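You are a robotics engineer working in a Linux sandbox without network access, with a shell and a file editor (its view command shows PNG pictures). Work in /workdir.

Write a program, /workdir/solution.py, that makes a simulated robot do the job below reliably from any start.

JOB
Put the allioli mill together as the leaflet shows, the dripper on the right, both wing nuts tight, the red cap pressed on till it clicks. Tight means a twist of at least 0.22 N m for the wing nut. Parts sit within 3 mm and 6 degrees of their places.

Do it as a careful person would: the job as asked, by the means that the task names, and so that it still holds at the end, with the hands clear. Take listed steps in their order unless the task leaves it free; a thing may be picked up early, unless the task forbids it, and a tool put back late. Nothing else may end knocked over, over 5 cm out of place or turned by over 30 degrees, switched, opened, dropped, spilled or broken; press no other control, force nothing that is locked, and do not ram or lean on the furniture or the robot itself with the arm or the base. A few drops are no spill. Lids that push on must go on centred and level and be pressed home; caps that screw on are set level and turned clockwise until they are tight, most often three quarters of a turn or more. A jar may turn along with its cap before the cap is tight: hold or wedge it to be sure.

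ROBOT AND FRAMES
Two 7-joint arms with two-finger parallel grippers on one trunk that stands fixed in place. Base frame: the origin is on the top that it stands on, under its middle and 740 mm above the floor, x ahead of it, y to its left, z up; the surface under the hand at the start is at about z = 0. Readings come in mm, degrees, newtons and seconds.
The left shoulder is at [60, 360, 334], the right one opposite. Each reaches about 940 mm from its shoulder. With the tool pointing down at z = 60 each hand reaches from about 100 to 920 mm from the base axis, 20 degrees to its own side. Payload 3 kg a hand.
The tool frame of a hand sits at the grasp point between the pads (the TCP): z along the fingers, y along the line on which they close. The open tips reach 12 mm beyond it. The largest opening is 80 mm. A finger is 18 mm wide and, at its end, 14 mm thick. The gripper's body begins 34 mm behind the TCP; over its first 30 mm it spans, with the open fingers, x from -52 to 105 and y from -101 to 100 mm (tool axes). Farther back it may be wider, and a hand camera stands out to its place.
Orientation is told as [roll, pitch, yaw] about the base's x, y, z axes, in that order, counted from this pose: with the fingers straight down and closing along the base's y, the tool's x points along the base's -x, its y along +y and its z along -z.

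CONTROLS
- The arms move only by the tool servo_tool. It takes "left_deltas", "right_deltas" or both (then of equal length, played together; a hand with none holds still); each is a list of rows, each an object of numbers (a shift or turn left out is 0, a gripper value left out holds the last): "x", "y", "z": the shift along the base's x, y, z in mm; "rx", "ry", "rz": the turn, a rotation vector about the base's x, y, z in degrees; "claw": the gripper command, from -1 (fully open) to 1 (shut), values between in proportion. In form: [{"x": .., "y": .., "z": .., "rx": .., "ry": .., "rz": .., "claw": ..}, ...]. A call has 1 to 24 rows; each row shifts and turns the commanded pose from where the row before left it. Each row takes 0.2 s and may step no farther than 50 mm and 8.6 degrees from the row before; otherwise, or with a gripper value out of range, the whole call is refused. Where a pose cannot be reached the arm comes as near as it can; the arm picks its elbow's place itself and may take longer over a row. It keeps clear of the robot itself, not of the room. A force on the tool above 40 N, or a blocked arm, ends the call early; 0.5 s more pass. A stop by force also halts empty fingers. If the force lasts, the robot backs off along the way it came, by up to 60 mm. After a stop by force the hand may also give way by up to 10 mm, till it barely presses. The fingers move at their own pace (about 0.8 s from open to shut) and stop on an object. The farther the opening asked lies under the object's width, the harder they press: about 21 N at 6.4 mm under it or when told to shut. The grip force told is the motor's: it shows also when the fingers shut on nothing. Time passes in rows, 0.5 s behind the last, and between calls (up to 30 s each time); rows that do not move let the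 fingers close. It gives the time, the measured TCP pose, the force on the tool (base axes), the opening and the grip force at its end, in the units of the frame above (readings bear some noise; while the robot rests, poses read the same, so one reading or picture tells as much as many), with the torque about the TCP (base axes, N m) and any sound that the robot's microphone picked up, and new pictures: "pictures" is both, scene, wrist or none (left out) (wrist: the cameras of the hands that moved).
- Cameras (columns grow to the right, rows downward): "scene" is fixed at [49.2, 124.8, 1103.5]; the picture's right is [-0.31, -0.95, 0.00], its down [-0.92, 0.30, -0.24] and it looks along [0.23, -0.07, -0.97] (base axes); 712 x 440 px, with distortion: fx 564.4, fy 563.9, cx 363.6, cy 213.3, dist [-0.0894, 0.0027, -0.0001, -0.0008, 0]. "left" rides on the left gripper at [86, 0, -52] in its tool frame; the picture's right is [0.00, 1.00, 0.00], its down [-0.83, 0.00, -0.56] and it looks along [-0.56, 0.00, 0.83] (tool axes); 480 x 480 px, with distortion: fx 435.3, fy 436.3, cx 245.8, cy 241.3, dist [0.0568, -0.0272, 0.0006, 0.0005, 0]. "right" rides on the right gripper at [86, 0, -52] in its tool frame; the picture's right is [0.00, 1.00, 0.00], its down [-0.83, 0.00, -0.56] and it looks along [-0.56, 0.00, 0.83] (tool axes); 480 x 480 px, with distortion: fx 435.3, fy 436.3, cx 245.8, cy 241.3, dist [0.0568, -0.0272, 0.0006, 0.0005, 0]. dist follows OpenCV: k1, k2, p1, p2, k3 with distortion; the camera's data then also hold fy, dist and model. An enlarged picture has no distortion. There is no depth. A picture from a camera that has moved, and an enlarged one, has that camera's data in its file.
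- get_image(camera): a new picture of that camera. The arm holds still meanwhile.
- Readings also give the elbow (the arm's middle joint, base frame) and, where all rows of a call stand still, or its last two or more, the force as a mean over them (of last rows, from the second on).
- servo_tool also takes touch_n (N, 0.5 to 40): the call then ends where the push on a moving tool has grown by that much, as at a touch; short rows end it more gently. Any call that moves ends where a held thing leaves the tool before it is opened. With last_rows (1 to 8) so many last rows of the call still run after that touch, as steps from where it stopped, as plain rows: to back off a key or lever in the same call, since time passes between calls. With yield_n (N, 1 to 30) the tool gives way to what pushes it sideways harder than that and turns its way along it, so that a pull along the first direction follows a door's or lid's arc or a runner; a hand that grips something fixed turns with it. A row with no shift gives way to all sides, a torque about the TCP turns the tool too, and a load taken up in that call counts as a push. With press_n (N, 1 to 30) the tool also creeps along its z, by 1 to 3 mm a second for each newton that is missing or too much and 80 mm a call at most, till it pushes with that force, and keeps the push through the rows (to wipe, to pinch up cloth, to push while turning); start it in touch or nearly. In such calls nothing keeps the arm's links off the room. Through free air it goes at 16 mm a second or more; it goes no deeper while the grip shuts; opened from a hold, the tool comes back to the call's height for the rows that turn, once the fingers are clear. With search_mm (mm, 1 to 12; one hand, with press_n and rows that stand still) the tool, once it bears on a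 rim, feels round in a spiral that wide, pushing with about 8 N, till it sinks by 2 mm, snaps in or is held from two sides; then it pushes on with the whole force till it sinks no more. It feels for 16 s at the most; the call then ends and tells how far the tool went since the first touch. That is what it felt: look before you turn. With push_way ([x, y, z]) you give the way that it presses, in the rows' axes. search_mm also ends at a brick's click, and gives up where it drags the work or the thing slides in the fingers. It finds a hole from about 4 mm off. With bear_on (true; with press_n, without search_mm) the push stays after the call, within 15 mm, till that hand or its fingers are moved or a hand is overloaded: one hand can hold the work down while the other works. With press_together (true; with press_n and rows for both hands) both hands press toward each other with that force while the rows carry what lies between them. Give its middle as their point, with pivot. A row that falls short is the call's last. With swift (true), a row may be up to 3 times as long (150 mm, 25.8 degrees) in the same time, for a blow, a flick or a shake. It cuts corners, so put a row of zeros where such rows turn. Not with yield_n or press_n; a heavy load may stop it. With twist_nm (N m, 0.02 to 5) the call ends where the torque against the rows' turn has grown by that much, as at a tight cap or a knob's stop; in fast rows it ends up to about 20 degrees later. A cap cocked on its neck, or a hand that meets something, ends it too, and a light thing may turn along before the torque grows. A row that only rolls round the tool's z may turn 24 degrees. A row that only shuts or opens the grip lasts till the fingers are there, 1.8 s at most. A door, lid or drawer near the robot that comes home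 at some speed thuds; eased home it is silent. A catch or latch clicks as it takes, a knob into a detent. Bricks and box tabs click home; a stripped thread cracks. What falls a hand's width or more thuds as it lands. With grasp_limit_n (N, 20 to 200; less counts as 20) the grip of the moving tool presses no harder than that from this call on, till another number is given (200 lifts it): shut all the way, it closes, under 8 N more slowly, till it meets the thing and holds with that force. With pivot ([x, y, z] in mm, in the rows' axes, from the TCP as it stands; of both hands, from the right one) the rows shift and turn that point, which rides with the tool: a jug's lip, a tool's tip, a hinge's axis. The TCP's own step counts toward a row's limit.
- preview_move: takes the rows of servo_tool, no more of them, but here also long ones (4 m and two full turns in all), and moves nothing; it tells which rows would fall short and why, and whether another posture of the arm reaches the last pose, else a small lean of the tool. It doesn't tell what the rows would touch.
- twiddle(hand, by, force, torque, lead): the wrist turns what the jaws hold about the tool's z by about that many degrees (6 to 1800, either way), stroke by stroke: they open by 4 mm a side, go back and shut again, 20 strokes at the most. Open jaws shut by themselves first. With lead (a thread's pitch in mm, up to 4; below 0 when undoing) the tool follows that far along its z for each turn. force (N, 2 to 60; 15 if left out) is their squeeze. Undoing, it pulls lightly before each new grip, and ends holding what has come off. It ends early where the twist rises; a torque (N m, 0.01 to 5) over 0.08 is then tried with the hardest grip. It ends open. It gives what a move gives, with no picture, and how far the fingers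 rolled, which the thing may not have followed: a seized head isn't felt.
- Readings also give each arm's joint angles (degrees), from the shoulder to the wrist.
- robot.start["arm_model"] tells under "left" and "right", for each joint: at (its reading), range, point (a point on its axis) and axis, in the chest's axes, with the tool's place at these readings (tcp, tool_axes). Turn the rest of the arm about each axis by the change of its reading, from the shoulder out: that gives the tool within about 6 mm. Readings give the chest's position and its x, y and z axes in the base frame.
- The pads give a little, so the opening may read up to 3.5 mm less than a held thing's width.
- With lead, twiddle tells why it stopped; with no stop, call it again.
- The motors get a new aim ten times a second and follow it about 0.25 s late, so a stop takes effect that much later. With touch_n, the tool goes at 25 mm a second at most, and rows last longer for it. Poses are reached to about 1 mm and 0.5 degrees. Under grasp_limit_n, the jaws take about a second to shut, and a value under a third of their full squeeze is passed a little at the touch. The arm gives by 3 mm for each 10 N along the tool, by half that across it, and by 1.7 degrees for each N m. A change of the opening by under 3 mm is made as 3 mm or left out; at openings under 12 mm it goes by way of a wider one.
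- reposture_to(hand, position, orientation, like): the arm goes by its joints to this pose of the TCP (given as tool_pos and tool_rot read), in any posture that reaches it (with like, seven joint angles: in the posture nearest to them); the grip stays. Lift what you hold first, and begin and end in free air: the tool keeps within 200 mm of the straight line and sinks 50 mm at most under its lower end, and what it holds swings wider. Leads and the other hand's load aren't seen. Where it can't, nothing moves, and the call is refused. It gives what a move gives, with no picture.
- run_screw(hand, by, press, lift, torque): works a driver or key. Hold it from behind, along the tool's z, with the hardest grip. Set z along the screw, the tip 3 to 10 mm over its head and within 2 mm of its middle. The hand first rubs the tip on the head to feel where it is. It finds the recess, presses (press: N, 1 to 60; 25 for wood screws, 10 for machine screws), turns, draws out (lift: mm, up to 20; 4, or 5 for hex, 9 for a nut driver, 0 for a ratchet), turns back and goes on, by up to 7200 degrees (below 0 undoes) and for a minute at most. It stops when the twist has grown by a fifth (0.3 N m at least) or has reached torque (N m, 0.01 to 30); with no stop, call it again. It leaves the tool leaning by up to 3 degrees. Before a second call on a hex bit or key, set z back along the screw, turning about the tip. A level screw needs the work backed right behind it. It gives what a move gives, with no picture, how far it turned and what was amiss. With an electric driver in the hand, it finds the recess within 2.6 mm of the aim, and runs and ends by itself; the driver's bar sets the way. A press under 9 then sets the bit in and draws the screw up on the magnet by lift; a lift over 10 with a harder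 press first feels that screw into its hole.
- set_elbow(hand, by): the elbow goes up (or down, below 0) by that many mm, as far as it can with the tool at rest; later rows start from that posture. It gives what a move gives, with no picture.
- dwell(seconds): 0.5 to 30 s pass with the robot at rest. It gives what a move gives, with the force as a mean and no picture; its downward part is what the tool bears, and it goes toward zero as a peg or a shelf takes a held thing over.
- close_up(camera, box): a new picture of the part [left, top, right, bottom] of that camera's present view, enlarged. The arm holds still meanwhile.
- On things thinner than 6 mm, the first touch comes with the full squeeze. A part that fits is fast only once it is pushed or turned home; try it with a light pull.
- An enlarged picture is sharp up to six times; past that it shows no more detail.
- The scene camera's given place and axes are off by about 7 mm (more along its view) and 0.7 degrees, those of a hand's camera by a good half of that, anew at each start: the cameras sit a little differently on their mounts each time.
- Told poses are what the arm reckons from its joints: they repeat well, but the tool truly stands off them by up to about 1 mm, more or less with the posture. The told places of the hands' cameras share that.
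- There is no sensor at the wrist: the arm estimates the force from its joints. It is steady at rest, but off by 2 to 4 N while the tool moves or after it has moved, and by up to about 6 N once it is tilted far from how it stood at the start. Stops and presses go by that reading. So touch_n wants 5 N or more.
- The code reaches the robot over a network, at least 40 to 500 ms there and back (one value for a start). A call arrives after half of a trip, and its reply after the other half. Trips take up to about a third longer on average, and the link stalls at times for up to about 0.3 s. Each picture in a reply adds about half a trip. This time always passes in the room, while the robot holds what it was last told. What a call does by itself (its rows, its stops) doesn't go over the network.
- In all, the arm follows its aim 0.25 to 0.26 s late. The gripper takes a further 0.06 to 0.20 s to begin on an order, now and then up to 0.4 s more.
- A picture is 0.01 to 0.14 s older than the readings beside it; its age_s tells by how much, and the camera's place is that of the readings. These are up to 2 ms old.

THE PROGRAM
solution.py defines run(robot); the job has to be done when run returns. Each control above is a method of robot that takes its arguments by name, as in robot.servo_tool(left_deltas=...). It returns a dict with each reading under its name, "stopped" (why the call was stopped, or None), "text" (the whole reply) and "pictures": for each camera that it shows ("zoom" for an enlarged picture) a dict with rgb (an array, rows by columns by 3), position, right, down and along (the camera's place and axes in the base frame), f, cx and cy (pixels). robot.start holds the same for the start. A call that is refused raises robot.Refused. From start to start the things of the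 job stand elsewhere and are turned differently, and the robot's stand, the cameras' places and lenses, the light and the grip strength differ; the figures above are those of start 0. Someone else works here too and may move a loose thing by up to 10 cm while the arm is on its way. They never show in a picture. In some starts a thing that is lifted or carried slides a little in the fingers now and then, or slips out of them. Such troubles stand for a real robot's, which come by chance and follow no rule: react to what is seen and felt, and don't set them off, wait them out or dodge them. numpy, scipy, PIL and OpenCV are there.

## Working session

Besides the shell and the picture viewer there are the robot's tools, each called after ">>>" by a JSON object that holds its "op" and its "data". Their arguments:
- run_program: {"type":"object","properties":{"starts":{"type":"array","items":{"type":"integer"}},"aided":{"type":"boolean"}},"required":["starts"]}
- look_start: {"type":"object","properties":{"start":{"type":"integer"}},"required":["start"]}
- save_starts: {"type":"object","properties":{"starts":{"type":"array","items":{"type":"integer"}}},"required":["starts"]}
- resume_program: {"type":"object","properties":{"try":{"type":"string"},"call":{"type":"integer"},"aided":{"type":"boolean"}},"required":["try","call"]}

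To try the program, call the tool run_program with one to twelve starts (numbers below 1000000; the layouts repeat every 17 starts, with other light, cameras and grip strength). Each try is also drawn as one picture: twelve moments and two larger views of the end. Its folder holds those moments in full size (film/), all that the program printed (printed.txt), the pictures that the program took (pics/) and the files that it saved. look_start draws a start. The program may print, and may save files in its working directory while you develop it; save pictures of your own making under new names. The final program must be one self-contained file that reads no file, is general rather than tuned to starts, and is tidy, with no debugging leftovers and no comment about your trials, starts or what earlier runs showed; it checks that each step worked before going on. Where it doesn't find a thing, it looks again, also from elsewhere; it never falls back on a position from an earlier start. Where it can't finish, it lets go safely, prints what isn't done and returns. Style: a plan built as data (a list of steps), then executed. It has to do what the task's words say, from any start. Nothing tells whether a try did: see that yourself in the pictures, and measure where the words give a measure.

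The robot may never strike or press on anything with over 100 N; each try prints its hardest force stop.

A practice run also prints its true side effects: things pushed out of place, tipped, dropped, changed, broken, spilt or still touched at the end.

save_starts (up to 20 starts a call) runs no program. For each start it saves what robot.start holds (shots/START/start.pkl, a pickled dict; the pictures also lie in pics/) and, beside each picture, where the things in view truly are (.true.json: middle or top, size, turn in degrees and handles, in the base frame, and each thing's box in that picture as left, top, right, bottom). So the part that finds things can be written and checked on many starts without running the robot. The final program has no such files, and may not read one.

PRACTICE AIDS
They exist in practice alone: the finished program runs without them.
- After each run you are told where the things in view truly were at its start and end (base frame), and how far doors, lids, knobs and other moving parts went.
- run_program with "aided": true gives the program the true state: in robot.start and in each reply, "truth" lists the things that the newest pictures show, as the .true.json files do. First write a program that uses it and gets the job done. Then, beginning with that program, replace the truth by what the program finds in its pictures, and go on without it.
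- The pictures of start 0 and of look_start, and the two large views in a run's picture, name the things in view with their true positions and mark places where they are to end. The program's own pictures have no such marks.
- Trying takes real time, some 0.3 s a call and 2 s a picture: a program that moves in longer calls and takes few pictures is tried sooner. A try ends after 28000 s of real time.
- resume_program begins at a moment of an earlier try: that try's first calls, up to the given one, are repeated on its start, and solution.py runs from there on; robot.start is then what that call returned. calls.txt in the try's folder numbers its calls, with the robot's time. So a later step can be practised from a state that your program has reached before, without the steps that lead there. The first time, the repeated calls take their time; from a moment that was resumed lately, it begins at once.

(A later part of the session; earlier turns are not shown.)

```bash
cd /workdir && ls -la . src dev && cat src/10_geometry.py src/20_solids.py
```

```text
.:
total 40
drwxr-xr-x  8 agent agent 4096 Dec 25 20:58 .
drwxr-xr-x 22 root  root  4096 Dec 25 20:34 ..
drwxr-xr-x  2 agent agent 4096 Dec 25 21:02 dev
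drwxr-xr-x  2 agent agent 4096 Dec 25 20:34 pics
drwxr-xr-x 18 agent agent 4096 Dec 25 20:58 runs
drwxr-xr-x 19 agent agent 4096 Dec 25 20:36 shots
-rw-r--r--  1 agent agent 3267 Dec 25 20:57 solution.py
drwxr-xr-x  2 agent agent 4096 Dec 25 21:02 src
drwxr-xr-x  3 agent agent 4096 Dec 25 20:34 start0

dev:
total 44
drwxr-xr-x 2 agent agent 4096 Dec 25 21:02 .
drwxr-xr-x 8 agent agent 4096 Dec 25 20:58 ..
-rw-r--r-- 1 agent agent 2582 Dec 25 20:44 explore_lib.py
-rw-r--r-- 1 agent agent 1565 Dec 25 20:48 fit_base.py
-rw-r--r-- 1 agent agent 3724 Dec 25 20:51 fit_parts.py
-rw-r--r-- 1 agent agent 1782 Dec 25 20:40 kin.py
-rw-r--r-- 1 agent agent 1817 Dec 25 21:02 lib.py
-rw-r--r-- 1 agent agent  975 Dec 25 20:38 mont.py
-rw-r--r-- 1 agent agent 1556 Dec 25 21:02 test_seek.py
-rw-r--r-- 1 agent agent 5625 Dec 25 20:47 vis.py

src:
total 48
drwxr-xr-x 2 agent agent  4096 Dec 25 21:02 .
drwxr-xr-x 8 agent agent  4096 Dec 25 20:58 ..
-rw-r--r-- 1 agent agent  2607 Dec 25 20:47 10_geometry.py
-rw-r--r-- 1 agent agent  5822 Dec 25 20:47 20_solids.py
-rw-r--r-- 1 agent agent  8318 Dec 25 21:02 30_parts.py
-rw-r--r-- 1 agent agent 14410 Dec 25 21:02 40_vision.py
import re
from collections import namedtuple

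import cv2
import numpy as np
from scipy.spatial.transform import Rotation

UP = np.array([0.0, 0.0, 1.0])
TOOL_DOWN = np.diag([-1.0, 1.0, -1.0])


# ---------------------------------------------------------------- geometry

def turn(vector_deg):
    """Rotation matrix of a rotation vector in degrees."""
    return cv2.Rodrigues(np.radians(np.asarray(vector_deg, float)))[0]


def turn_vector(matrix):
    return Rotation.from_matrix(matrix).as_rotvec(degrees=True)


def wrap(angle, period=360.0):
    return (angle + period / 2) % period - period / 2


def unit(vectors):
    return vectors / np.maximum(np.linalg.norm(vectors, axis=-1, keepdims=True), 1e-9)


def heading(vector):
    return float(np.degrees(np.arctan2(vector[1], vector[0])))


def direction(angle):
    return np.array([np.cos(np.radians(angle)), np.sin(np.radians(angle)), 0.0])


def tool_axes(yaw, lean=0.0):
    """Tool pointing down, turned by yaw, its body leant ahead about the closing line."""
    return turn([0, 0, yaw]) @ turn([0, lean, 0]) @ TOOL_DOWN


class Pose:
    """A rigid place: a point p and axes R."""

    def __init__(self, p=(0, 0, 0), R=None):
        self.p = np.array(p, float)
        self.R = np.eye(3) if R is None else np.array(R, float)

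    @staticmethod
    def upright(x, y, z, yaw=0.0):
        return Pose([x, y, z], turn([0, 0, yaw]))

    def __matmul__(self, other):
        return Pose(self.p + self.R @ other.p, self.R @ other.R)

    def __call__(self, points):
        return np.asarray(points, float) @ self.R.T + self.p

    def local(self, points):
        return (np.asarray(points, float) - self.p) @ self.R

    def inverse(self):
        return Pose(-self.R.T @ self.p, self.R.T)

    def shifted(self, shift):
        return Pose(self.p + shift, self.R)

    def raised(self, height):
        return self.shifted(height * UP)

    def nudged(self, change):
        """Shifted and turned in its own axes by (x, y, z, rx, ry, rz)."""
        return self @ Pose(change[:3], turn(change[3:]))

    def towards(self, other, share):
        swing = turn(share * turn_vector(other.R @ self.R.T))
        return Pose(self.p + share * (other.p - self.p), swing @ self.R)

    def gap(self, other):
        """Distance in mm and angle in degrees to another pose."""
        return np.linalg.norm(other.p - self.p), np.linalg.norm(turn_vector(other.R @ self.R.T))

    @property
    def yaw(self):
        return heading(self.R[:, 0])

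    @property
    def tilt(self):
        return float(np.degrees(np.arccos(np.clip(self.R[2, 2], -1, 1))))


# ------------------------------------------------------------------ solids

SKIN = 0.25


class Outline:
    """A flat polygon, drawn finely, that tells which points lie well inside it."""
    SCALE = 10

    def __init__(self, corners):
        corners = np.asarray(corners, float)
        self.origin = corners.min(0) - 1
        size = ((corners.max(0) + 1 - self.origin) * self.SCALE).astype(int)
        mask = np.zeros((size[1] + 1, size[0] + 1), np.uint8)
        cv2.fillPoly(mask, [np.round((corners - self.origin) * self.SCALE).astype(np.int32)], 1)
        self.mask = cv2.erode(mask, np.ones((7, 7), np.uint8)).astype(bool)

    def holds(self, u, v):
        col = np.clip((u - self.origin[0]) * self.SCALE, 0, self.mask.shape[1] - 1).astype(int)
        row = np.clip((v - self.origin[1]) * self.SCALE, 0, self.mask.shape[0] - 1).astype(int)
        return self.mask[row, col]


def along_line(start, end, count):
    share = (np.arange(count)[:, None] + 0.5) / count
    return start + share * (end - start), np.tile(unit(end - start), (count, 1))


def along_circle(centre, radius, count):
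    angle = np.arange(count) * 2 * np.pi / count
    out = np.stack([np.cos(angle), np.sin(angle), 0 * angle], 1)
    return centre + radius * out, np.cross(UP, out)


class Lathe:
    """A solid turned about an upright axis. Its profile lists (radius, height, marks):
    'c' marks a circle that shows as an edge, 's' a side, up to the next point, whose outline shows."""

    def __init__(self, profile, at=(0, 0), pitch=2.0):
        self.profile = np.array([point[:2] for point in profile], float)
        self.marks = [point[2] for point in profile]
        self.centre = np.array([at[0], at[1], 0.0])
        self.pitch = pitch
        self.outline = Outline([(r if r > 0 else -1, z) for r, z in self.profile])

    def holds(self, points):
        radius = np.hypot(points[..., 0] - self.centre[0], points[..., 1] - self.centre[1])
        return self.outline.holds(radius, points[..., 2])

    def edges(self, eye):
        eye = eye - self.centre
        for (r, z), (r2, z2), marks in zip(self.profile, np.roll(self.profile, -1, 0), self.marks):
            if 'c' in marks:
                yield along_circle(self.centre + z * UP, r, 4 * max(5, round(1.5 * r / self.pitch)))
            if 's' in marks:
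                cosine = (r + (eye[2] - z) * (r2 - r) / (z2 - z)) / max(np.hypot(*eye[:2]), 1e-6)
                if abs(cosine) < 0.98:
                    for side in (-1, 1):
                        out = direction(heading(eye) + side * np.degrees(np.arccos(cosine)))
                        yield along_line(self.centre + r * out + z * UP, self.centre + r2 * out + z2 * UP,
                                         max(2, round(abs(z2 - z) / self.pitch)))


class Slab:
    """A polygon in two axes, drawn out from low to high along the third, with round holes (u, v, radius)."""

    def __init__(self, corners, low, high, axes=(0, 1, 2), holes=(), pitch=2.0):
        self.corners, self.low, self.high = np.array(corners, float), low, high
        self.axes, self.holes, self.pitch = axes, holes, pitch
        self.outline = Outline(corners)

    def holds(self, points):
        u, v, w = (points[..., axis] for axis in self.axes)
        inside = self.outline.holds(u, v) & (w > self.low + SKIN) & (w < self.high - SKIN)
        for hole_u, hole_v, radius in self.holes:
            inside &= np.hypot(u - hole_u, v - hole_v) > radius + SKIN
        return inside

    def point(self, corner, w):
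        point = np.zeros(3)
        point[list(self.axes)] = corner[0], corner[1], w
        return point

    def edges(self, eye):
        for first, second in zip(self.corners, np.roll(self.corners, -1, 0)):
            for ends in (((first, self.low), (second, self.low)), ((first, self.high), (second, self.high)),
                         ((first, self.low), (first, self.high))):
                start, end = self.point(*ends[0]), self.point(*ends[1])
                yield along_line(start, end, max(2, round(np.linalg.norm(end - start) / self.pitch)))
        for u, v, radius in self.holes:
            yield along_circle(self.point((u, v), self.high), radius, 4 * max(6, round(radius)))


def block(xs, ys, zs, **options):
    return Slab([(xs[0], ys[0]), (xs[1], ys[0]), (xs[1], ys[1]), (xs[0], ys[1])], *zs, **options)


class Shape:
    """Solids fixed together, with their foot at z = 0."""

    def __init__(self, *solids):
        self.solids = solids
        points = self.edges(np.array([1e4, 0.0, 0.0]))[0]
        self.low, self.high = points.min(0) - 1, points.max(0) + 1

    def edges(self, eye):
        pieces = [piece for solid in self.solids for piece in solid.edges(eye)]
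        return np.vstack([piece[0] for piece in pieces]), np.vstack([piece[1] for piece in pieces])

    def holds(self, points):
        return np.any([solid.holds(points) for solid in self.solids], axis=0)

    def hides(self, points, eye):
        """Which of the points this shape hides from the eye (all in its own axes)."""
        rays = unit(eye - points)
        rays = np.where(np.abs(rays) < 1e-6, 1e-6, rays)
        walls = np.stack([(self.low - points) / rays, (self.high - points) / rays])
        enter = np.maximum(walls.min(0).max(1), 0.0)
        leave = np.minimum(walls.max(0).min(1), np.linalg.norm(eye - points, axis=1))
        crossing = np.flatnonzero(leave > enter)
        hidden = np.zeros(len(points), bool)
        if len(crossing):
            count = int(np.clip((leave - enter)[crossing].max() / 0.8, 8, 120))
            steps = enter[crossing, None] + (leave - enter)[crossing, None] * np.linspace(0, 1, count) ** 1.5
            hidden[crossing] = self.holds(points[crossing, None] + steps[..., None] * rays[crossing, None]).any(1)
        return hidden
```

```bash
cd /workdir && cat src/30_parts.py src/40_vision.py
```

```text
# ------------------------------------------------------- the mill's parts

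def dots(xs, ys, z):
    return np.array([(x, y, z) for x in xs for y in ys], float)


def hoop(radii, z, at=(0, 0)):
    return np.vstack([along_circle(np.array([at[0], at[1], z]), r, max(6, round(r)))[0] for r in radii])


def border(half_x, half_y, z):
    xs, ys = np.linspace(-half_x, half_x, 15), np.linspace(-half_y, half_y, 7)
    return np.vstack([dots(xs, (-half_y, half_y), z), dots((-half_x, half_x), ys, z)])


Drum = namedtuple('Drum', 'x y radius bottom top')
Crate = namedtuple('Crate', 'middle half slope', defaults=(0.0,))
Pinch = namedtuple('Pinch', 'height floor width margin rim across', defaults=(0.0, None))
Kind = namedtuple('Kind', 'name shape tints bulk period pinch rest sunk', defaults=(None, 0.0, -1.0))
Kind.__doc__ = """What a sort of thing looks like and how it is held.
tints: (colour, points, weight) seen from above; a weight below zero means 'not this colour'.
bulk: rough solids to keep clear of.  period: the turn after which it looks the same (0: round).
pinch: where the pads take it.  rest: the height of its foot before use.  sunk: hidden up to there."""

POST_X, POST_TOP, STUD_TOP, BRIDGE_TOP = 85.0, 106.0, 132.0, 120.0
DRIPPER_X = 36.0

BASE = Kind(
    'base',
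    Shape(block((-110, 110), (-65, 65), (0, 16), pitch=6),
          Lathe([(36.5, 16, ''), (42, 16, ''), (42, 25, 'c'), (36.5, 25, 'c')], pitch=3),
          *[Lathe([(0, 16, ''), (12.5, 16, ''), (8, 22, 's'), (8, POST_TOP, 'c'), (3, POST_TOP, 's'),
                   (3, STUD_TOP - 2, ''), (2, STUD_TOP, 'c'), (0, STUD_TOP, '')], at=(x, 0), pitch=2.5)
            for x in (-POST_X, POST_X)],
          *[Lathe([(0, 16, ''), (4.2, 16, ''), (4.2, 19.3, 'c'), (0, 19.3, '')], at=(x, y))
            for x in (-97, 97) for y in (-52, 52)]),
    [('brown', dots(np.linspace(-104, 104, 17), (-59, -46, 46, 59), 16), 1), ('yellow', hoop([39], 25), 1),
     ('brown', border(118, 73, 16), -0.7)],
    [Crate((0, 0, 8), (110, 65, 8)), Drum(0, 0, 42, 0, 25)]
    + [Drum(x, 0, r, 0, top) for x in (-POST_X, POST_X) for r, top in ((8.5, POST_TOP), (3, STUD_TOP))],
    180, sunk=1)

LEAFLET = Kind(
    'leaflet',
    Shape(Slab([(-96.4, 5.4), (55.4, 264), (56.4, 264), (-95.4, 5.4)], -210, 210, axes=(1, 2, 0), pitch=8)),
    [('pale', dots(np.linspace(-203, 203, 30), [-92], 13), 1),
     ('pale', dots(np.linspace(-203, 203, 30), [-76], 40), 0.4),
     ('blue', dots(np.linspace(-203, 203, 30), [-108], 5), 1),
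     ('blue', dots((-222, 222), (-92, -80, -68), 13), 0.5)],
    [Crate((0, -14, 131), (212, 153, 9), 60.0), Crate((0, 60, 110), (212, 38, 110))],
    360)

HOLDER = Kind(
    'holder',
    Shape(block((-75, 75), (-35, 35), (0, 11.5), pitch=4),
          Lathe([(18, 11, ''), (25, 11, 's'), (25, 98, 'c'), (18, 98, '')], at=(40, 0)),
          Lathe([(7, 11, ''), (14, 11, 's'), (14, 38, ''), (7, 38, '')], at=(-45, 0))),
    [('brown', dots(np.linspace(-70, 70, 15), (-30, 30), 12), 1), ('brown', hoop([23.5], 98, (40, 0)), 0.5),
     ('brown', border(83, 43, 12), -0.8)],
    [Crate((0, 0, 6), (75, 35, 6)), Drum(40, 0, 25, 0, 98), Drum(-45, 0, 14, 0, 38)],
    360, sunk=1)

MORTAR = Kind(
    'mortar',
    Shape(Lathe([(0, 0, ''), (34.5, 0, 'cs'), (34.5, 8, 's'), (45.5, 30, 's'), (50.4, 50, 's'), (51.5, 62, 'c'),
                 (45.9, 62, 'c'), (44, 48, ''), (26, 14, ''), (0, 14, '')], pitch=2.5)),
    [('yellow', hoop([40, 48], 62), 1), ('yellow', hoop([58], 62), -0.7)],
    [Drum(0, 0, 36, 0, 12), Drum(0, 0, 46, 12, 30), Drum(0, 0, 52, 30, 62)],
    0, Pinch(height=55, floor=44, width=7, margin=11, rim=48))

RING = Kind(
    'splash ring',
    Shape(Lathe([(41.5, 0, 'c'), (44.5, 0, ''), (45, 7, ''), (51.1, 7, 'c'), (51.1, 10, 'c'), (45.7, 10, 's'),
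                 (45.7, 26, 'c'), (41.5, 26, 'c')], pitch=2.5)),
    [('pale', hoop([43.6], 26), 1), ('blue', hoop([8, 18], 0), 0.7), ('pale', hoop([59], 10), -0.5)],
    [Drum(0, 0, 51, 0, 10), Drum(0, 0, 46, 0, 26)],
    0, Pinch(height=19, floor=11.5, width=5, margin=10, rim=43.3))

BRIDGE = Kind(
    'bridge',
    Shape(block((-100, 100), (-26, 26), (0, 14), pitch=3,
                holes=[(0, 0, 17.9), (DRIPPER_X, 0, 7.3), (-POST_X, 0, 3.8), (POST_X, 0, 3.8)])),
    [('wood', np.vstack([dots(np.linspace(-95, 95, 20), (-22, 22), 14), dots((-70, -36, 60), [0], 14)]), 1),
     ('wood', hoop([6], 14), -0.4), ('wood', border(106, 32, 14), -0.7)],
    [Crate((0, 0, 7), (100, 26, 7))],
    360, Pinch(height=7, floor=0.5, width=52, margin=10, across=90), rest=14)

WING = [(7.4, 2.6), (18.7, 11), (18.7, 22), (12.6, 22), (7.4, 11.8)]
NUT = Kind(
    'wing nut',
    Shape(Lathe([(3.25, 0, ''), (8.5, 0, 'cs'), (8.5, 12, 'c'), (3.25, 12, 'c')], pitch=1),
          *[Slab([(side * x, z) for x, z in WING], -1.65, 1.65, axes=(0, 2, 1), pitch=1.5) for side in (-1, 1)]),
    [('yellow', hoop([6], 12), 1), ('blue', dots((-15, -12, 12, 15), [0], 17), -0.6),
     ('blue', np.vstack([hoop([27], 8), dots((-10, 0, 10), (-16, 16), 8)]), 1)],
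    [Drum(0, 0, 8.5, 0, 12), Crate((0, 0, 13), (19, 2, 9))],
    180, Pinch(height=14, floor=2, width=37.4, margin=7, across=0))

BEATER = Kind(
    'beater',
    Shape(Slab([(-6.5, 0), (6.5, 0), (14.8, 9), (14.8, 28), (7.5, 39), (-7.5, 39), (-14.8, 28), (-14.8, 9)],
               -4, 4, axes=(0, 2, 1)),
          Lathe([(0, 39, ''), (4, 39, 's'), (4, 71, ''), (15.3, 71, 'cs'), (17.5, 74, 's'), (17.5, 83, ''),
                 (21.5, 83, 'cs'), (21.5, 88, 'c'), (9, 88, 'cs'), (9, 142, 'c'), (2.9, 142, ''), (2.9, 153, 's'),
                 (2.9, 162, ''), (2, 164, 'c'), (0, 164, '')], pitch=1.5),
          block((-4, 4), (-4, 4), (142, 152), pitch=1)),
    [('pale', hoop([14, 19], 88), 1), ('wood', dots((-4, 4), (-4, 4), 115), 0.6), ('pale', hoop([26], 84), -0.7)],
    [Drum(0, 0, 15.5, 0, 71), Drum(0, 0, 21.5, 71, 88), Drum(0, 0, 9, 88, 142), Drum(0, 0, 5.7, 142, 152),
     Drum(0, 0, 3, 152, 164)],
    180, Pinch(height=133, floor=124, width=18, margin=10), rest=15, sunk=82)

DRIPPER = Kind(
    'dripper',
    Shape(Lathe([(0, 0, ''), (1.9, 0, 'cs'), (6.7, 11, 's'), (6.7, 22, ''), (10.4, 22, 'cs'), (10.4, 25, 's'),
                 (20, 40, 's'), (20, 62, 'c'), (16.9, 62, 'c'), (16.9, 41, ''), (5, 28, ''), (0, 28, '')],
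                pitch=1.5)),
    [('yellow', hoop([13, 18.5], 62), 1), ('yellow', hoop([26], 62), -0.8)],
    [Drum(0, 0, 7, 0, 22), Drum(0, 0, 20, 22, 62)],
    0, Pinch(height=53, floor=43, width=40, margin=8), rest=16, sunk=24)

LID = Kind(
    'dripper lid',
    Shape(Lathe([(0, 0, ''), (14.7, 0, 'cs'), (16.2, 2, 's'), (16.2, 7, ''), (20, 7, 'cs'), (20, 10, 'c'),
                 (6.5, 10, 'cs'), (6.5, 21.5, 'c'), (5, 23, 'c'), (0, 23, '')], pitch=1.2)),
    [('green', hoop([9, 16], 10), 1), ('green', hoop([26], 10), -0.7)],
    [Drum(0, 0, 20, 0, 10), Drum(0, 0, 6.5, 0, 23)],
    0, Pinch(height=17, floor=11.2, width=13, margin=8))

KNOB_X = -49.3
CRANK = Kind(
    'crank',
    Shape(block((-11, 11), (-11, 11), (0, 10), pitch=1.5), block((-4.5, 4.5), (-4.5, 4.5), (9.9, 10), pitch=1),
          block((-57, -11), (-7, 7), (0, 5), pitch=2),
          Lathe([(0, 5, ''), (6, 5, 's'), (9.5, 12, 's'), (9.5, 37, 'c'), (7, 40, 'c'), (0, 40, '')],
                at=(KNOB_X, 0), pitch=1.5)),
    [('green', np.vstack([dots((-8, 8), (-8, 0, 8), 8), dots((-30, -22, -15), (-3, 3), 8)]), 1),
     ('wood', hoop([5], 37, (KNOB_X, 0)), 0.8), ('green', dots((-25, -5, 17), (-17, 17), 8), -0.5)],
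    [Crate((0, 0, 5), (11, 11, 5)), Crate((-30, 0, 3), (27, 7, 3)), Drum(KNOB_X, 0, 9.5, 0, 40)],
    360, Pinch(height=6, floor=1.5, width=22, margin=8, across=90))

CAP = Kind(
    'red cap',
    Shape(Lathe([(3.5, 0, 'c'), (9, 0, 'cs'), (9, 14, 'cs'), (6, 17, 'c'), (0, 17, ''), (0, 12, ''), (3.5, 12, '')],
                pitch=1)),
    [('red', hoop([2, 6], 15), 1), ('red', hoop([18], 10), -0.4), ('blue', hoop([20], 8), 0.4)],
    [Drum(0, 0, 9, 0, 17)],
    0, Pinch(height=9, floor=2, width=18, margin=7))

KINDS = [BASE, LEAFLET, HOLDER, MORTAR, RING, BRIDGE, NUT, BEATER, DRIPPER, LID, CRANK, CAP]

# One finger, in the tool's axes, with its pad at y = 0; a little oversize, to mask it in pictures.
FINGER = Shape(Slab([(-1.2, 12.8), (15, 12.8), (15, -9), (28, -27), (28, -40), (9, -40), (9, -14), (-1.2, -11.5)],
                    -11, 11, axes=(1, 2, 0)))


# ------------------------------------------------------------------ vision

TABLE_TINT = np.array([0.80, 1.0, 1.19], np.float32)
# colour: (hue from, hue to, least saturation, most saturation, least brightness, most brightness)
COLOURS = {
    'blue': (185, 235, 0.17, 1.0, 0.3, 3.0),
    'pale': (-60, 300, 0.0, 0.16, 0.8, 4.0),
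    'yellow': (36, 75, 0.2, 1.0, 0.15, 4.0),
    'wood': (20, 42, 0.2, 0.62, 0.85, 4.0),
    'brown': (0, 38, 0.15, 0.75, 0.1, 0.95),
    'green': (90, 172, 0.18, 1.0, 0.1, 3.0),
    'red': (-25, 13, 0.33, 1.0, 0.3, 4.0),
}
FLAT = (3, 3, 0, 0, 0, 6)

Match = namedtuple('Match', 'pose support seen')


class View:
    """One picture, with the place of its camera and of the fingers that stand in its way."""

    def __init__(self, picture, mount=np.zeros(6), fingers=()):
        axes = np.array([picture['right'], picture['down'], picture['along']], float).T
        self.told = Pose(picture['position'], Rotation.from_matrix(axes).as_matrix())
        self.camera = self.told.nudged(mount)
        self.fingers = list(fingers)
        self.focal = np.array([picture['f'], picture.get('fy', picture['f'])], float)
        self.centre = np.array([picture['cx'], picture['cy']], float)
        self.distortion = np.array(picture.get('dist', np.zeros(5)), float)
        self.rgb = np.asarray(picture['rgb'], np.float32)
        self.size = np.array(self.rgb.shape[1::-1])
        self.image = cv2.GaussianBlur(np.sqrt(self.rgb * 255), (0, 0), 0.8)
        dx, dy = (cv2.Sobel(self.image, cv2.CV_32F, *order, scale=1 / 8) for order in ((1, 0), (0, 1)))
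        energy = (dx * dx + dy * dy).sum(2)
        self.grain = max(2.5, 2.5 * float(np.sqrt(np.median(energy))))
        lines = np.dstack([(dx * dx - dy * dy).sum(2), 2 * (dx * dy).sum(2)])
        self.lines = lines / (energy + (2 * self.grain) ** 2)[..., None]
        self.masks = {}

    def pixels(self, seen):
        """Pixels of points given in the camera's axes."""
        flat = np.clip(seen[..., :2] / np.maximum(seen[..., 2:], 1.0), -1.2, 1.2)
        x, y = flat[..., 0], flat[..., 1]
        square = x * x + y * y
        k1, k2, p1, p2, k3 = self.distortion
        gain = 1 + square * (k1 + square * (k2 + square * k3))
        bent = np.stack([x * gain + 2 * p1 * x * y + p2 * (square + 2 * x * x),
                         y * gain + p1 * (square + 2 * y * y) + 2 * p2 * x * y], -1)
        return bent * self.focal + self.centre

    def project(self, points):
        return self.pixels(self.camera.local(points))

    def inside(self, pixels, margin=3):
        return ((pixels > margin) & (pixels < self.size - 1 - margin)).all(-1)

    def covered(self, points, blockers=()):
        """Which of the points are out of the picture or behind a finger or a blocker."""
        covered = ~self.inside(self.project(points)) | (self.camera.local(points)[:, 2] < 15)
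        for shape, pose in self.fingers + list(blockers):
            rest = np.flatnonzero(~covered)
            covered[rest] = shape.hides(pose.local(points[rest]), pose.local(self.camera.p))
        return covered

    def mask(self, colour):
        """Where the picture has that colour, the table serving as the grey card; 'clear': free of fingers."""
        if not self.masks:
            smooth = cv2.GaussianBlur(self.rgb, (0, 0), 0.8)
            red, green, blue = smooth[::3, ::3].reshape(-1, 3).T
            table = smooth[::3, ::3].reshape(-1, 3)[(blue > 1.2 * red) & (blue > 1.03 * green)]
            level = np.median(table, 0) if len(table) > 500 else TABLE_TINT * np.median(green)
            hue, saturation, value = cv2.split(cv2.cvtColor(smooth * (TABLE_TINT / level), cv2.COLOR_RGB2HSV))
            hue = np.where(hue > 300, hue - 360, hue)
            for name, (h0, h1, s0, s1, v0, v1) in COLOURS.items():
                self.masks[name] = ((hue >= h0) & (hue <= h1) & (saturation >= s0) & (saturation <= s1)
                                    & (value >= v0) & (value <= v1)).astype(np.float32)
            self.masks['clear'] = np.ones(hue.shape, np.float32)
            for shape, pose in self.fingers:
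                corners = self.project(pose(shape.edges(np.zeros(3))[0]))
                cv2.fillConvexPoly(self.masks['clear'], cv2.convexHull(corners.astype(np.int32)), 0)
        return self.masks[colour]

    def edge_offsets(self, pixels, normals, reach):
        """For each pixel, the distance along its normal to the likeliest edge, and that edge's weight."""
        steps = np.arange(-reach - 1, reach + 1.01, 0.5)
        sideways = normals[:, ::-1] * (-1, 1)
        spots = pixels[:, None] + steps[:, None] * normals[:, None]
        profile = sum(sample(self.image, spots + side * sideways[:, None]) for side in (-1, 0, 1)) / 3
        slope = np.linalg.norm(profile[:, 2:] - profile[:, :-2], axis=2)
        steps = steps[2:-2]
        before, here, after = slope[:, :-2], slope[:, 1:-1], slope[:, 2:]
        merit = ((here >= before) & (here > after)) * np.sqrt(here) * np.exp(-1.2 * (steps / reach) ** 2)
        best = np.arange(len(pixels)), merit.argmax(1)
        bend = np.minimum(before[best] - 2 * here[best] + after[best], -1e-6)
        weight = np.clip((here[best] - 0.6 * self.grain) / (3 * self.grain), 0, 1) * (merit[best] > 0)
        return steps[best[1]] + np.clip(0.25 * (before[best] - after[best]) / bend, -0.5, 0.5), weight

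    def best_shift(self, pixels, normals, reach):
        """The shift in the picture, up to reach, that lays the most points on edges of their direction."""
        step = max(1.0, reach / 14)
        lines = cv2.GaussianBlur(self.lines, (0, 0), 0.6 * step)
        span = np.arange(-round(reach / step), round(reach / step) + 1) * step
        shifts = np.stack(np.meshgrid(span, span), -1).reshape(-1, 2)
        doubled = np.stack([normals[:, 0] ** 2 - normals[:, 1] ** 2, 2 * normals.prod(1)], 1)
        merit = (sample(lines, pixels[:, None] + shifts, 0) * doubled[:, None]).sum(2).mean(0)
        return shifts[np.argmax(merit * (1 - 0.12 * (shifts ** 2).sum(1) / reach ** 2))]


def sample(image, pixels, outside=None):
    """The image's values at a table of pixels."""
    mode = dict(borderMode=cv2.BORDER_REPLICATE) if outside is None else dict(borderValue=outside)
    return cv2.remap(image, pixels.astype(np.float32), None, cv2.INTER_LINEAR, **mode)


class Sight:
    """A shape in a view; placing gives its pose in the camera's axes for a change of the unknowns."""

    def __init__(self, view, shape, placing, blockers=(), sunk=-1.0):
        self.view, self.shape, self.placing, self.blockers, self.sunk = view, shape, placing, blockers, sunk

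    def trace(self, change):
        """The edge points that show, their pixels and their normals in the picture."""
        pose = self.placing(change)
        eye = pose.inverse().p
        points, tangents = self.shape.edges(eye)
        shown = points[:, 2] > self.sunk
        shown[shown] = ~self.view.covered((self.view.camera @ pose)(points[shown]), self.blockers)
        shown[shown] = ~self.shape.hides(points[shown], eye)
        points, tangents = points[shown], tangents[shown]
        pixels = self.view.pixels(pose(points))
        along = unit(self.view.pixels(pose(points + 0.1 * tangents)) - pixels)
        return points, pixels, along[:, ::-1] * (1, -1)

    def slopes(self, change, free, points, pixels, normals):
        """How far each point moves along its normal with each free unknown."""
        moved = [self.view.pixels(self.placing(change + 0.01 * np.eye(len(change))[k])(points)) for k in free]
        return np.stack([((spots - pixels) * normals).sum(1) / 0.01 for spots in moved], 1)

    def support(self, change):
        """The share of its edge points that lie on an edge of the picture, and their number."""
        _, pixels, normals = self.trace(change)
        if len(pixels) < 8:
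            return 0.0, len(pixels)
        offsets, weights = self.view.edge_offsets(pixels, normals, 3)
        return float(np.mean((np.abs(offsets) < 1.3) * np.minimum(1, 3 * weights))), len(pixels)


def align(sights, spread, search):
    """The change of the unknowns that lays the shapes on the pictures' edges.
    spread: how far each unknown is expected to be off; search: how many pixels to look around."""
    spread = np.array(spread, float)
    free = np.flatnonzero(spread)
    change = np.zeros(len(spread))
    for stage, reach in enumerate((search, 7, 5, 4, 3, 2.5, 2.5)):
        slopes, offsets, weights = [], [], []
        for sight in sights:
            points, pixels, normals = sight.trace(change)
            if len(points) < 8:
                continue
            if stage == 0:
                found = normals @ sight.view.best_shift(pixels, normals, reach), np.ones(len(points))
            else:
                found = sight.view.edge_offsets(pixels, normals, reach)
            slopes.append(sight.slopes(change, free, points, pixels, normals))
            offsets.append(found[0])
            weights.append(found[1] * min(1.0, 60 / len(points)))
        if not slopes:
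            break
        slopes, offsets, weights = np.vstack(slopes), np.concatenate(offsets), np.concatenate(weights)
        noise = 3.0 if stage == 0 else max(0.6, reach / 4)
        step = np.zeros(len(free))
        for _ in range(1 if stage == 0 else 6):
            trust = weights / noise ** 2
            if stage:
                trust = trust / (1 + ((offsets - slopes @ step) / (1.3 * noise)) ** 2) ** 2
            step = np.linalg.solve(slopes.T @ (slopes * trust[:, None]) + np.diag(spread[free] ** -2),
                                   slopes.T @ (trust * offsets) - change[free] / spread[free] ** 2)
        change[free] += step
    return change


def fit(views, shape, pose, spread, search_mm, blockers=(), sunk=-1.0, about=None):
    """The pose near the given one at which the shape matches the views; spread is in the axes of about."""
    about = about or pose
    within = about.inverse() @ pose
    sights = [Sight(view, shape, lambda change, back=view.camera.inverse(): back @ about.nudged(change) @ within,
                    blockers, sunk) for view in views]
    middle = pose((shape.low + shape.high) / 2)
    scale = views[0].focal[0] / max(70.0, np.linalg.norm(middle - views[0].camera.p))
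    change = align(sights, spread, max(3.0, search_mm * scale))
    supports, counts = np.array([sight.support(change) for sight in sights]).T
    support = float(supports @ counts / max(counts.sum(), 1))
    return Match(about.nudged(change) @ within, support, int(counts.sum()))


def tint_agreement(view, kind, pose):
    """From 0 to 1: how well the colours in the view suit a thing at that pose."""
    total = score = 0.0
    for colour, points, weight in kind.tints:
        pixels = view.project(pose(points))[None]
        clear = sample(view.mask('clear'), pixels, 0)[0]
        if clear.mean() > 0.25:
            share = (sample(view.mask(colour), pixels, 0)[0] * clear).sum() / clear.sum()
            score += abs(weight) * (share if weight > 0 else 1 - share)
            total += abs(weight)
    return score / total if total else 0.0


def likely_places(view, kind, around, span, count, height):
    """Upright poses within span of a point at which the colours best suit that kind of thing."""
    extent = max(np.abs(points[:, :2]).max() for _, points, _ in kind.tints) * 1.42
    cell = 2.0 if extent < 100 else 3.0 if extent < 200 else 5.0
    half = int(extent / cell) + 2
    steps = np.arange(-int(span / cell) - half, int(span / cell) + half + 1) * cell
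    grid = np.stack(np.meshgrid(around[0] + steps, around[1] + steps, indexing='ij'), -1)
    layers = []
    for colour, points, weight in kind.tints:
        pixels = view.project(np.dstack([grid, np.full(grid.shape[:2], points[0, 2] + height)]))
        clear = sample(view.mask('clear'), pixels, 0)
        agrees = sample(view.mask(colour), pixels, 0)
        layers.append((clear * (agrees if weight > 0 else 1 - agrees) + (1 - clear) * 0.55, points, abs(weight)))
    yaws = np.arange(0, kind.period, min(20.0, 400 / extent * cell / 2)) if kind.period else [0.0]
    size = len(steps) - 2 * half
    best, best_yaw = np.zeros((size, size), np.float32), np.zeros((size, size))
    for yaw in yaws:
        merit = 0
        for layer, points, weight in layers:
            cells = np.round(points @ turn([0, 0, yaw]).T / cell).astype(int)[:, :2] + half
            merit = merit + sum(layer[i:i + size, j:j + size] for i, j in cells) * (weight / len(cells))
        best_yaw[merit > best] = yaw
        best = np.maximum(best, merit)
    best /= sum(layer[2] for layer in layers)
    places = []
    for _ in range(count):
        i, j = np.unravel_index(best.argmax(), best.shape)
        if best[i, j] < 0.66:
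            break
        places.append(Pose.upright(*grid[i + half, j + half], height, best_yaw[i, j]))
        cv2.circle(best, (int(j), int(i)), int(max(24, extent / 3) / cell), 0, -1)
    return places


def fit_standing(view, kind, pose, search_mm, blockers=()):
    """Fits a thing that stands upright at a known height; the support also counts its colours."""
    spread = (search_mm, search_mm, 0, 0, 0, 8 if kind.period else 0)
    match = fit([view], kind.shape, pose, spread, search_mm, blockers, kind.sunk)
    colours = np.clip((tint_agreement(view, kind, match.pose) - 0.55) / 0.25, 0, 1)
    return match._replace(support=match.support * colours * min(1.0, match.seen / 25))


def seek(view, kind, around, span, count=1, height=None):
    """The best matches of that kind of thing, standing within span of a point."""
    matches = []
    for pose in likely_places(view, kind, around, span, count + 2, kind.rest if height is None else height):
        turns = {BRIDGE.name: (0, 180), HOLDER.name: (0, 180), NUT.name: (0, 60, 120),
                 BEATER.name: (0, 30, 60)}.get(kind.name, (0,))
        match = max((fit_standing(view, kind, pose.nudged([0, 0, 0, 0, 0, angle]), 5) for angle in turns),
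                    key=lambda tried: tried.support)
        if match.support > 0.4 and all(match.pose.gap(other.pose)[0] > 15 for other in matches):
            matches.append(match)
    return sorted(matches, key=lambda match: -match.support)[:count]


def finger_places(tool, opening):
    return [(FINGER, tool @ Pose([0, side * opening / 2, 0], turn([0, 0, 90 - 90 * side]))) for side in (-1, 1)]
```

```bash
cd /workdir && cat dev/lib.py dev/kin.py dev/explore_lib.py dev/test_seek.py
```

```text
import glob, pickle, time, sys
for _f in sorted(glob.glob('/workdir/src/*.py')): exec(compile(open(_f).read(),_f,'exec'))
def loadview(f, mount=np.zeros(6), hand=None):
    r=pickle.load(open(f,'rb')); k,pic=list(r['pictures'].items())[0]; hand=hand or k; st=r['state']
    tool=Pose(st[hand+'_tool_pos'],Rotation.from_euler('xyz',st[hand+'_tool_rot'],degrees=True).as_matrix()@TOOL_DOWN)
    v=View(pic,mount,finger_places(tool,st[hand+'_opening'])); v.truth=r.get('truth'); v.tool=tool
    return v
def overlay(view, items, scale=2, crop=None, blockers=()):
    im=cv2.resize(view.rgb.astype(np.uint8),None,fx=scale,fy=scale,interpolation=cv2.INTER_CUBIC)
    for shape,pose,*rest in items:
        s=Sight(view,shape,lambda c:view.camera.inverse()@pose,blockers,rest[0] if rest else -1); _,px,_=s.trace(None)
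        for u in px: cv2.circle(im,tuple(np.round(((u+0.5)*scale-0.5)*4).astype(int)),4,(255,0,255),-1,cv2.LINE_AA,2)
    return np.ascontiguousarray(im[::-1,::-1])
def sheet(ims,cols=3,size=480,out='/tmp/m.png'):
    rows=(len(ims)+cols-1)//cols; W=np.zeros((rows*size,min(cols,len(ims))*size,3),np.uint8)
    for j,im in enumerate(ims):
        s=size/max(im.shape[:2]); im=cv2.resize(np.ascontiguousarray(im),None,fx=s,fy=s,interpolation=cv2.INTER_AREA)[:size,:size]
        W[(j//cols)*size:(j//cols)*size+im.shape[0],(j%cols)*size:(j%cols)*size+im.shape[1]]=im
    cv2.imwrite(out,W[...,::-1])
TRUE={'small yellow mortar':MORTAR,'splash ring':RING,'mill bridge':BRIDGE,'amber oil dripper':DRIPPER,'dripper lid':LID,'beater':BEATER,'green crank':CRANK,'wing nut':NUT,'red hub cap':CAP,'allioli mill leaflet':LEAFLET,'beater holder':HOLDER}
def true_pose(th):
    p=Pose.upright(*th['centre'][:2],th['foot_top_z'][0],th['yaw'])
    return p.nudged([23.9,0,0,0,0,0]) if th['name']=='green crank' else p
import numpy as np
from scipy.spatial.transform import Rotation as Rot
def rodr(a, t):
    K = np.array([[0,-a[2],a[1]],[a[2],0,-a[0]],[-a[1],a[0],0]])
    return np.eye(3)+np.sin(t)*K+(1-np.cos(t))*K@K
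class Kin:
    def __init__(s, start, hand):
        m = start['arm_model'][hand]
        C = np.array(start['chest axes'],float).T; c = np.array(start['chest position'],float)
        s.at = np.array(m['at']); s.lim = np.array(m['range'])
        s.pt = np.array(m['point'])@C.T+c; s.ax = np.array(m['axis'])@C.T
        s.ax /= np.linalg.norm(s.ax,axis=1)[:,None]
        s.tcp = C@np.array(m['tcp'])+c; s.R = C@np.array(m['tool_axes']).T
    def fk(s, q):
        R = np.eye(3); t = np.zeros(3); P=[]; A=[]
        for i in range(7):
            P.append(R@s.pt[i]+t); A.append(R@s.ax[i])
            Q = rodr(s.ax[i], np.radians(q[i]-s.at[i]))
            t = t + R@(s.pt[i]-Q@s.pt[i]); R = R@Q
        return R@s.tcp+t, R@s.R, np.array(P), np.array(A)
    def jac(s,q):
        p,R,P,A = s.fk(q)
        return p,R,np.vstack([np.cross(A,p-P).T/300., A.T])
    def ik(s, p, R, q, margin=3, iters=60, center=0.0):
        q=np.array(q,float); lo=s.lim[:,0]+margin; hi=s.lim[:,1]-margin
        for _ in range(iters):
            p1,R1,J=s.jac(q)
            e=np.r_[(p-p1)/300., Rot.from_matrix(R@R1.T).as_rotvec()]
            if np.linalg.norm(e)<1e-4: return q,True
            free=np.ones(7,bool)
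            for k in range(4):
                Jf=J*free
                dq=np.degrees(Jf.T@np.linalg.solve(Jf@Jf.T+1e-4*np.eye(6),e))
                dq*=min(1,15/max(1e-9,abs(dq).max()))
                bad=((q<=lo)&(dq<0))|((q>=hi)&(dq>0))
                if not (bad&free).any(): break
                free&=~bad
            q=np.clip(q+dq,lo,hi)
        return q,False
import numpy as np, cv2, pickle, json
from scipy.spatial.transform import Rotation as Rot
R0 = np.diag([-1.0, 1.0, -1.0])
def rot_of(rpy): return Rot.from_euler('xyz', rpy, degrees=True).as_matrix() @ R0
def rpy_of(R): return Rot.from_matrix(R @ R0.T).as_euler('xyz', degrees=True)
class H:
    def __init__(s, robot):
        s.r = robot; s.last = robot.start; s.n = 0
        s.cmd = {h: s.pose(h) for h in ('left','right')}
    def pose(s, h):
        return np.array(s.last[h+'_tool_pos'], float), rot_of(s.last[h+'_tool_rot'])
    def rows(s, h, p, R, step=40, astep=8, claw=None):
        p0, Rr = s.cmd[h]
        d = np.array(p, float) - p0
        rv = Rot.from_matrix(R @ Rr.T).as_rotvec(degrees=True)
        n = int(max(1, np.ceil(np.linalg.norm(d)/step), np.ceil(np.linalg.norm(rv)/astep)))
        row = dict(zip(['x','y','z','rx','ry','rz'], [float(v) for v in np.r_[d, rv]/n]))
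        if claw is not None: row['claw'] = claw
        return [dict(row) for _ in range(n)]
    def go(s, h, p, R=None, step=40, astep=8, claw=None, **kw):
        if R is None: R = s.cmd[h][1]
        rows = s.rows(h, p, R, step, astep, claw)
        while rows:
            s.last = s.r.servo_tool(**{h+'_deltas': rows[:24]}, **kw)
            rows = rows[24:]
            if s.last['stopped']: print('STOP', s.last['stopped']); break
        s.cmd[h] = (np.array(p,float), R)
        pm, Rm = s.pose(h)
        if s.last['stopped'] or np.linalg.norm(pm-p)>4:
            print('SHORT', pm, p, [l for l in s.last['text'].split('\n') if 'short' in l or 'stop' in l]); s.cmd[h] = (pm,Rm)
        return s.last
    def save(s, name, rep):
        pickle.dump(rep, open(name+'.pkl','wb'))
    def shot(s, cam, name):
        rep = s.r.get_image(camera=cam); rep['state']={k:v for k,v in s.last.items() if k!='pictures'}
        s.save(name, rep); return rep
    def zoom(s, cam, box, name):
        rep = s.r.close_up(camera=cam, box=box); rep['state']={k:v for k,v in s.last.items() if k!='pictures'}
        s.save(name, rep); return rep
def Ryaw(yaw, pitch=0, roll=0):
    return Rot.from_euler('z', yaw, degrees=True).as_matrix() @ rot_of([roll, pitch, 0])
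def camlook(h, hand, target, dist, yaw, elev, **kw):
    """put the hand camera at dist from target, looking along heading yaw, elev degrees below the horizon"""
    pitch = elev - 56.0   # tool pitch 0 -> camera looks 56 deg below horizon
    R = Ryaw(yaw, pitch)
    along = R @ np.array([-0.56,0,0.8285])
    cam = np.array(target,float) - dist*along
    p = cam - R @ np.array([86,0,-52.])
    return h.go(hand, p, R, **kw)
exec(open('/workdir/dev/lib.py').read())
from collections import defaultdict
res=defaultdict(list); T=defaultdict(float)
files=sorted(glob.glob(sys.argv[1]))
for f in files:
    v=loadview(f); c=v.camera; mid=c.p-c.R[:,2]*c.p[2]/c.R[2,2]
    for kind in KINDS:
        t=time.time(); ms=seek(v,kind,mid if kind is not LEAFLET else (600,mid[1]),280,2 if kind is NUT else 1); T[kind.name]+=time.time()-t
        tr=[true_pose(th) for th in v.truth if TRUE.get(th['name']) is kind]
        if kind is BASE:
            if ms: res['base'].append((f[-16:-4],ms[0].pose.p[:2].round(),round(ms[0].pose.yaw),round(ms[0].support,2)))
            continue
        for p in tr:
            P=p(kind.tints[0][1]); vis=1-v.covered(P).mean()
            hit=[m for m in ms if m.pose.gap(p)[0]<14]
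            if hit: res[kind.name].append((hit[0].support,hit[0].pose.gap(p)[0],abs(wrap(hit[0].pose.yaw-p.yaw,90 if kind is BEATER else kind.period)) if kind.period else 0))
            elif vis>0.8: print('MISS',f[-16:-4],kind.name,round(vis,2),p.p)
        for m in ms:
            if all(m.pose.gap(p)[0]>=14 for p in tr): print('FALSE',f[-16:-4],kind.name,m.pose.p.round(),round(m.support,2),m.seen,[p.p.round() for p in tr])
for k,a in res.items():
    if k=='base': print([(x[0],x[1].tolist(),x[2],x[3]) for x in a if 'l1' in x[0]]); continue
    a=np.array(a); print('%-12s n=%d support %s dist %s yaw %s t=%.2f'%(k,len(a),np.percentile(a[:,0],[0,10,50]).round(2),np.percentile(a[:,1],[50,100]).round(1),np.percentile(a[:,2],[50,90,100]).round(1),T[k]/len(files)))
```

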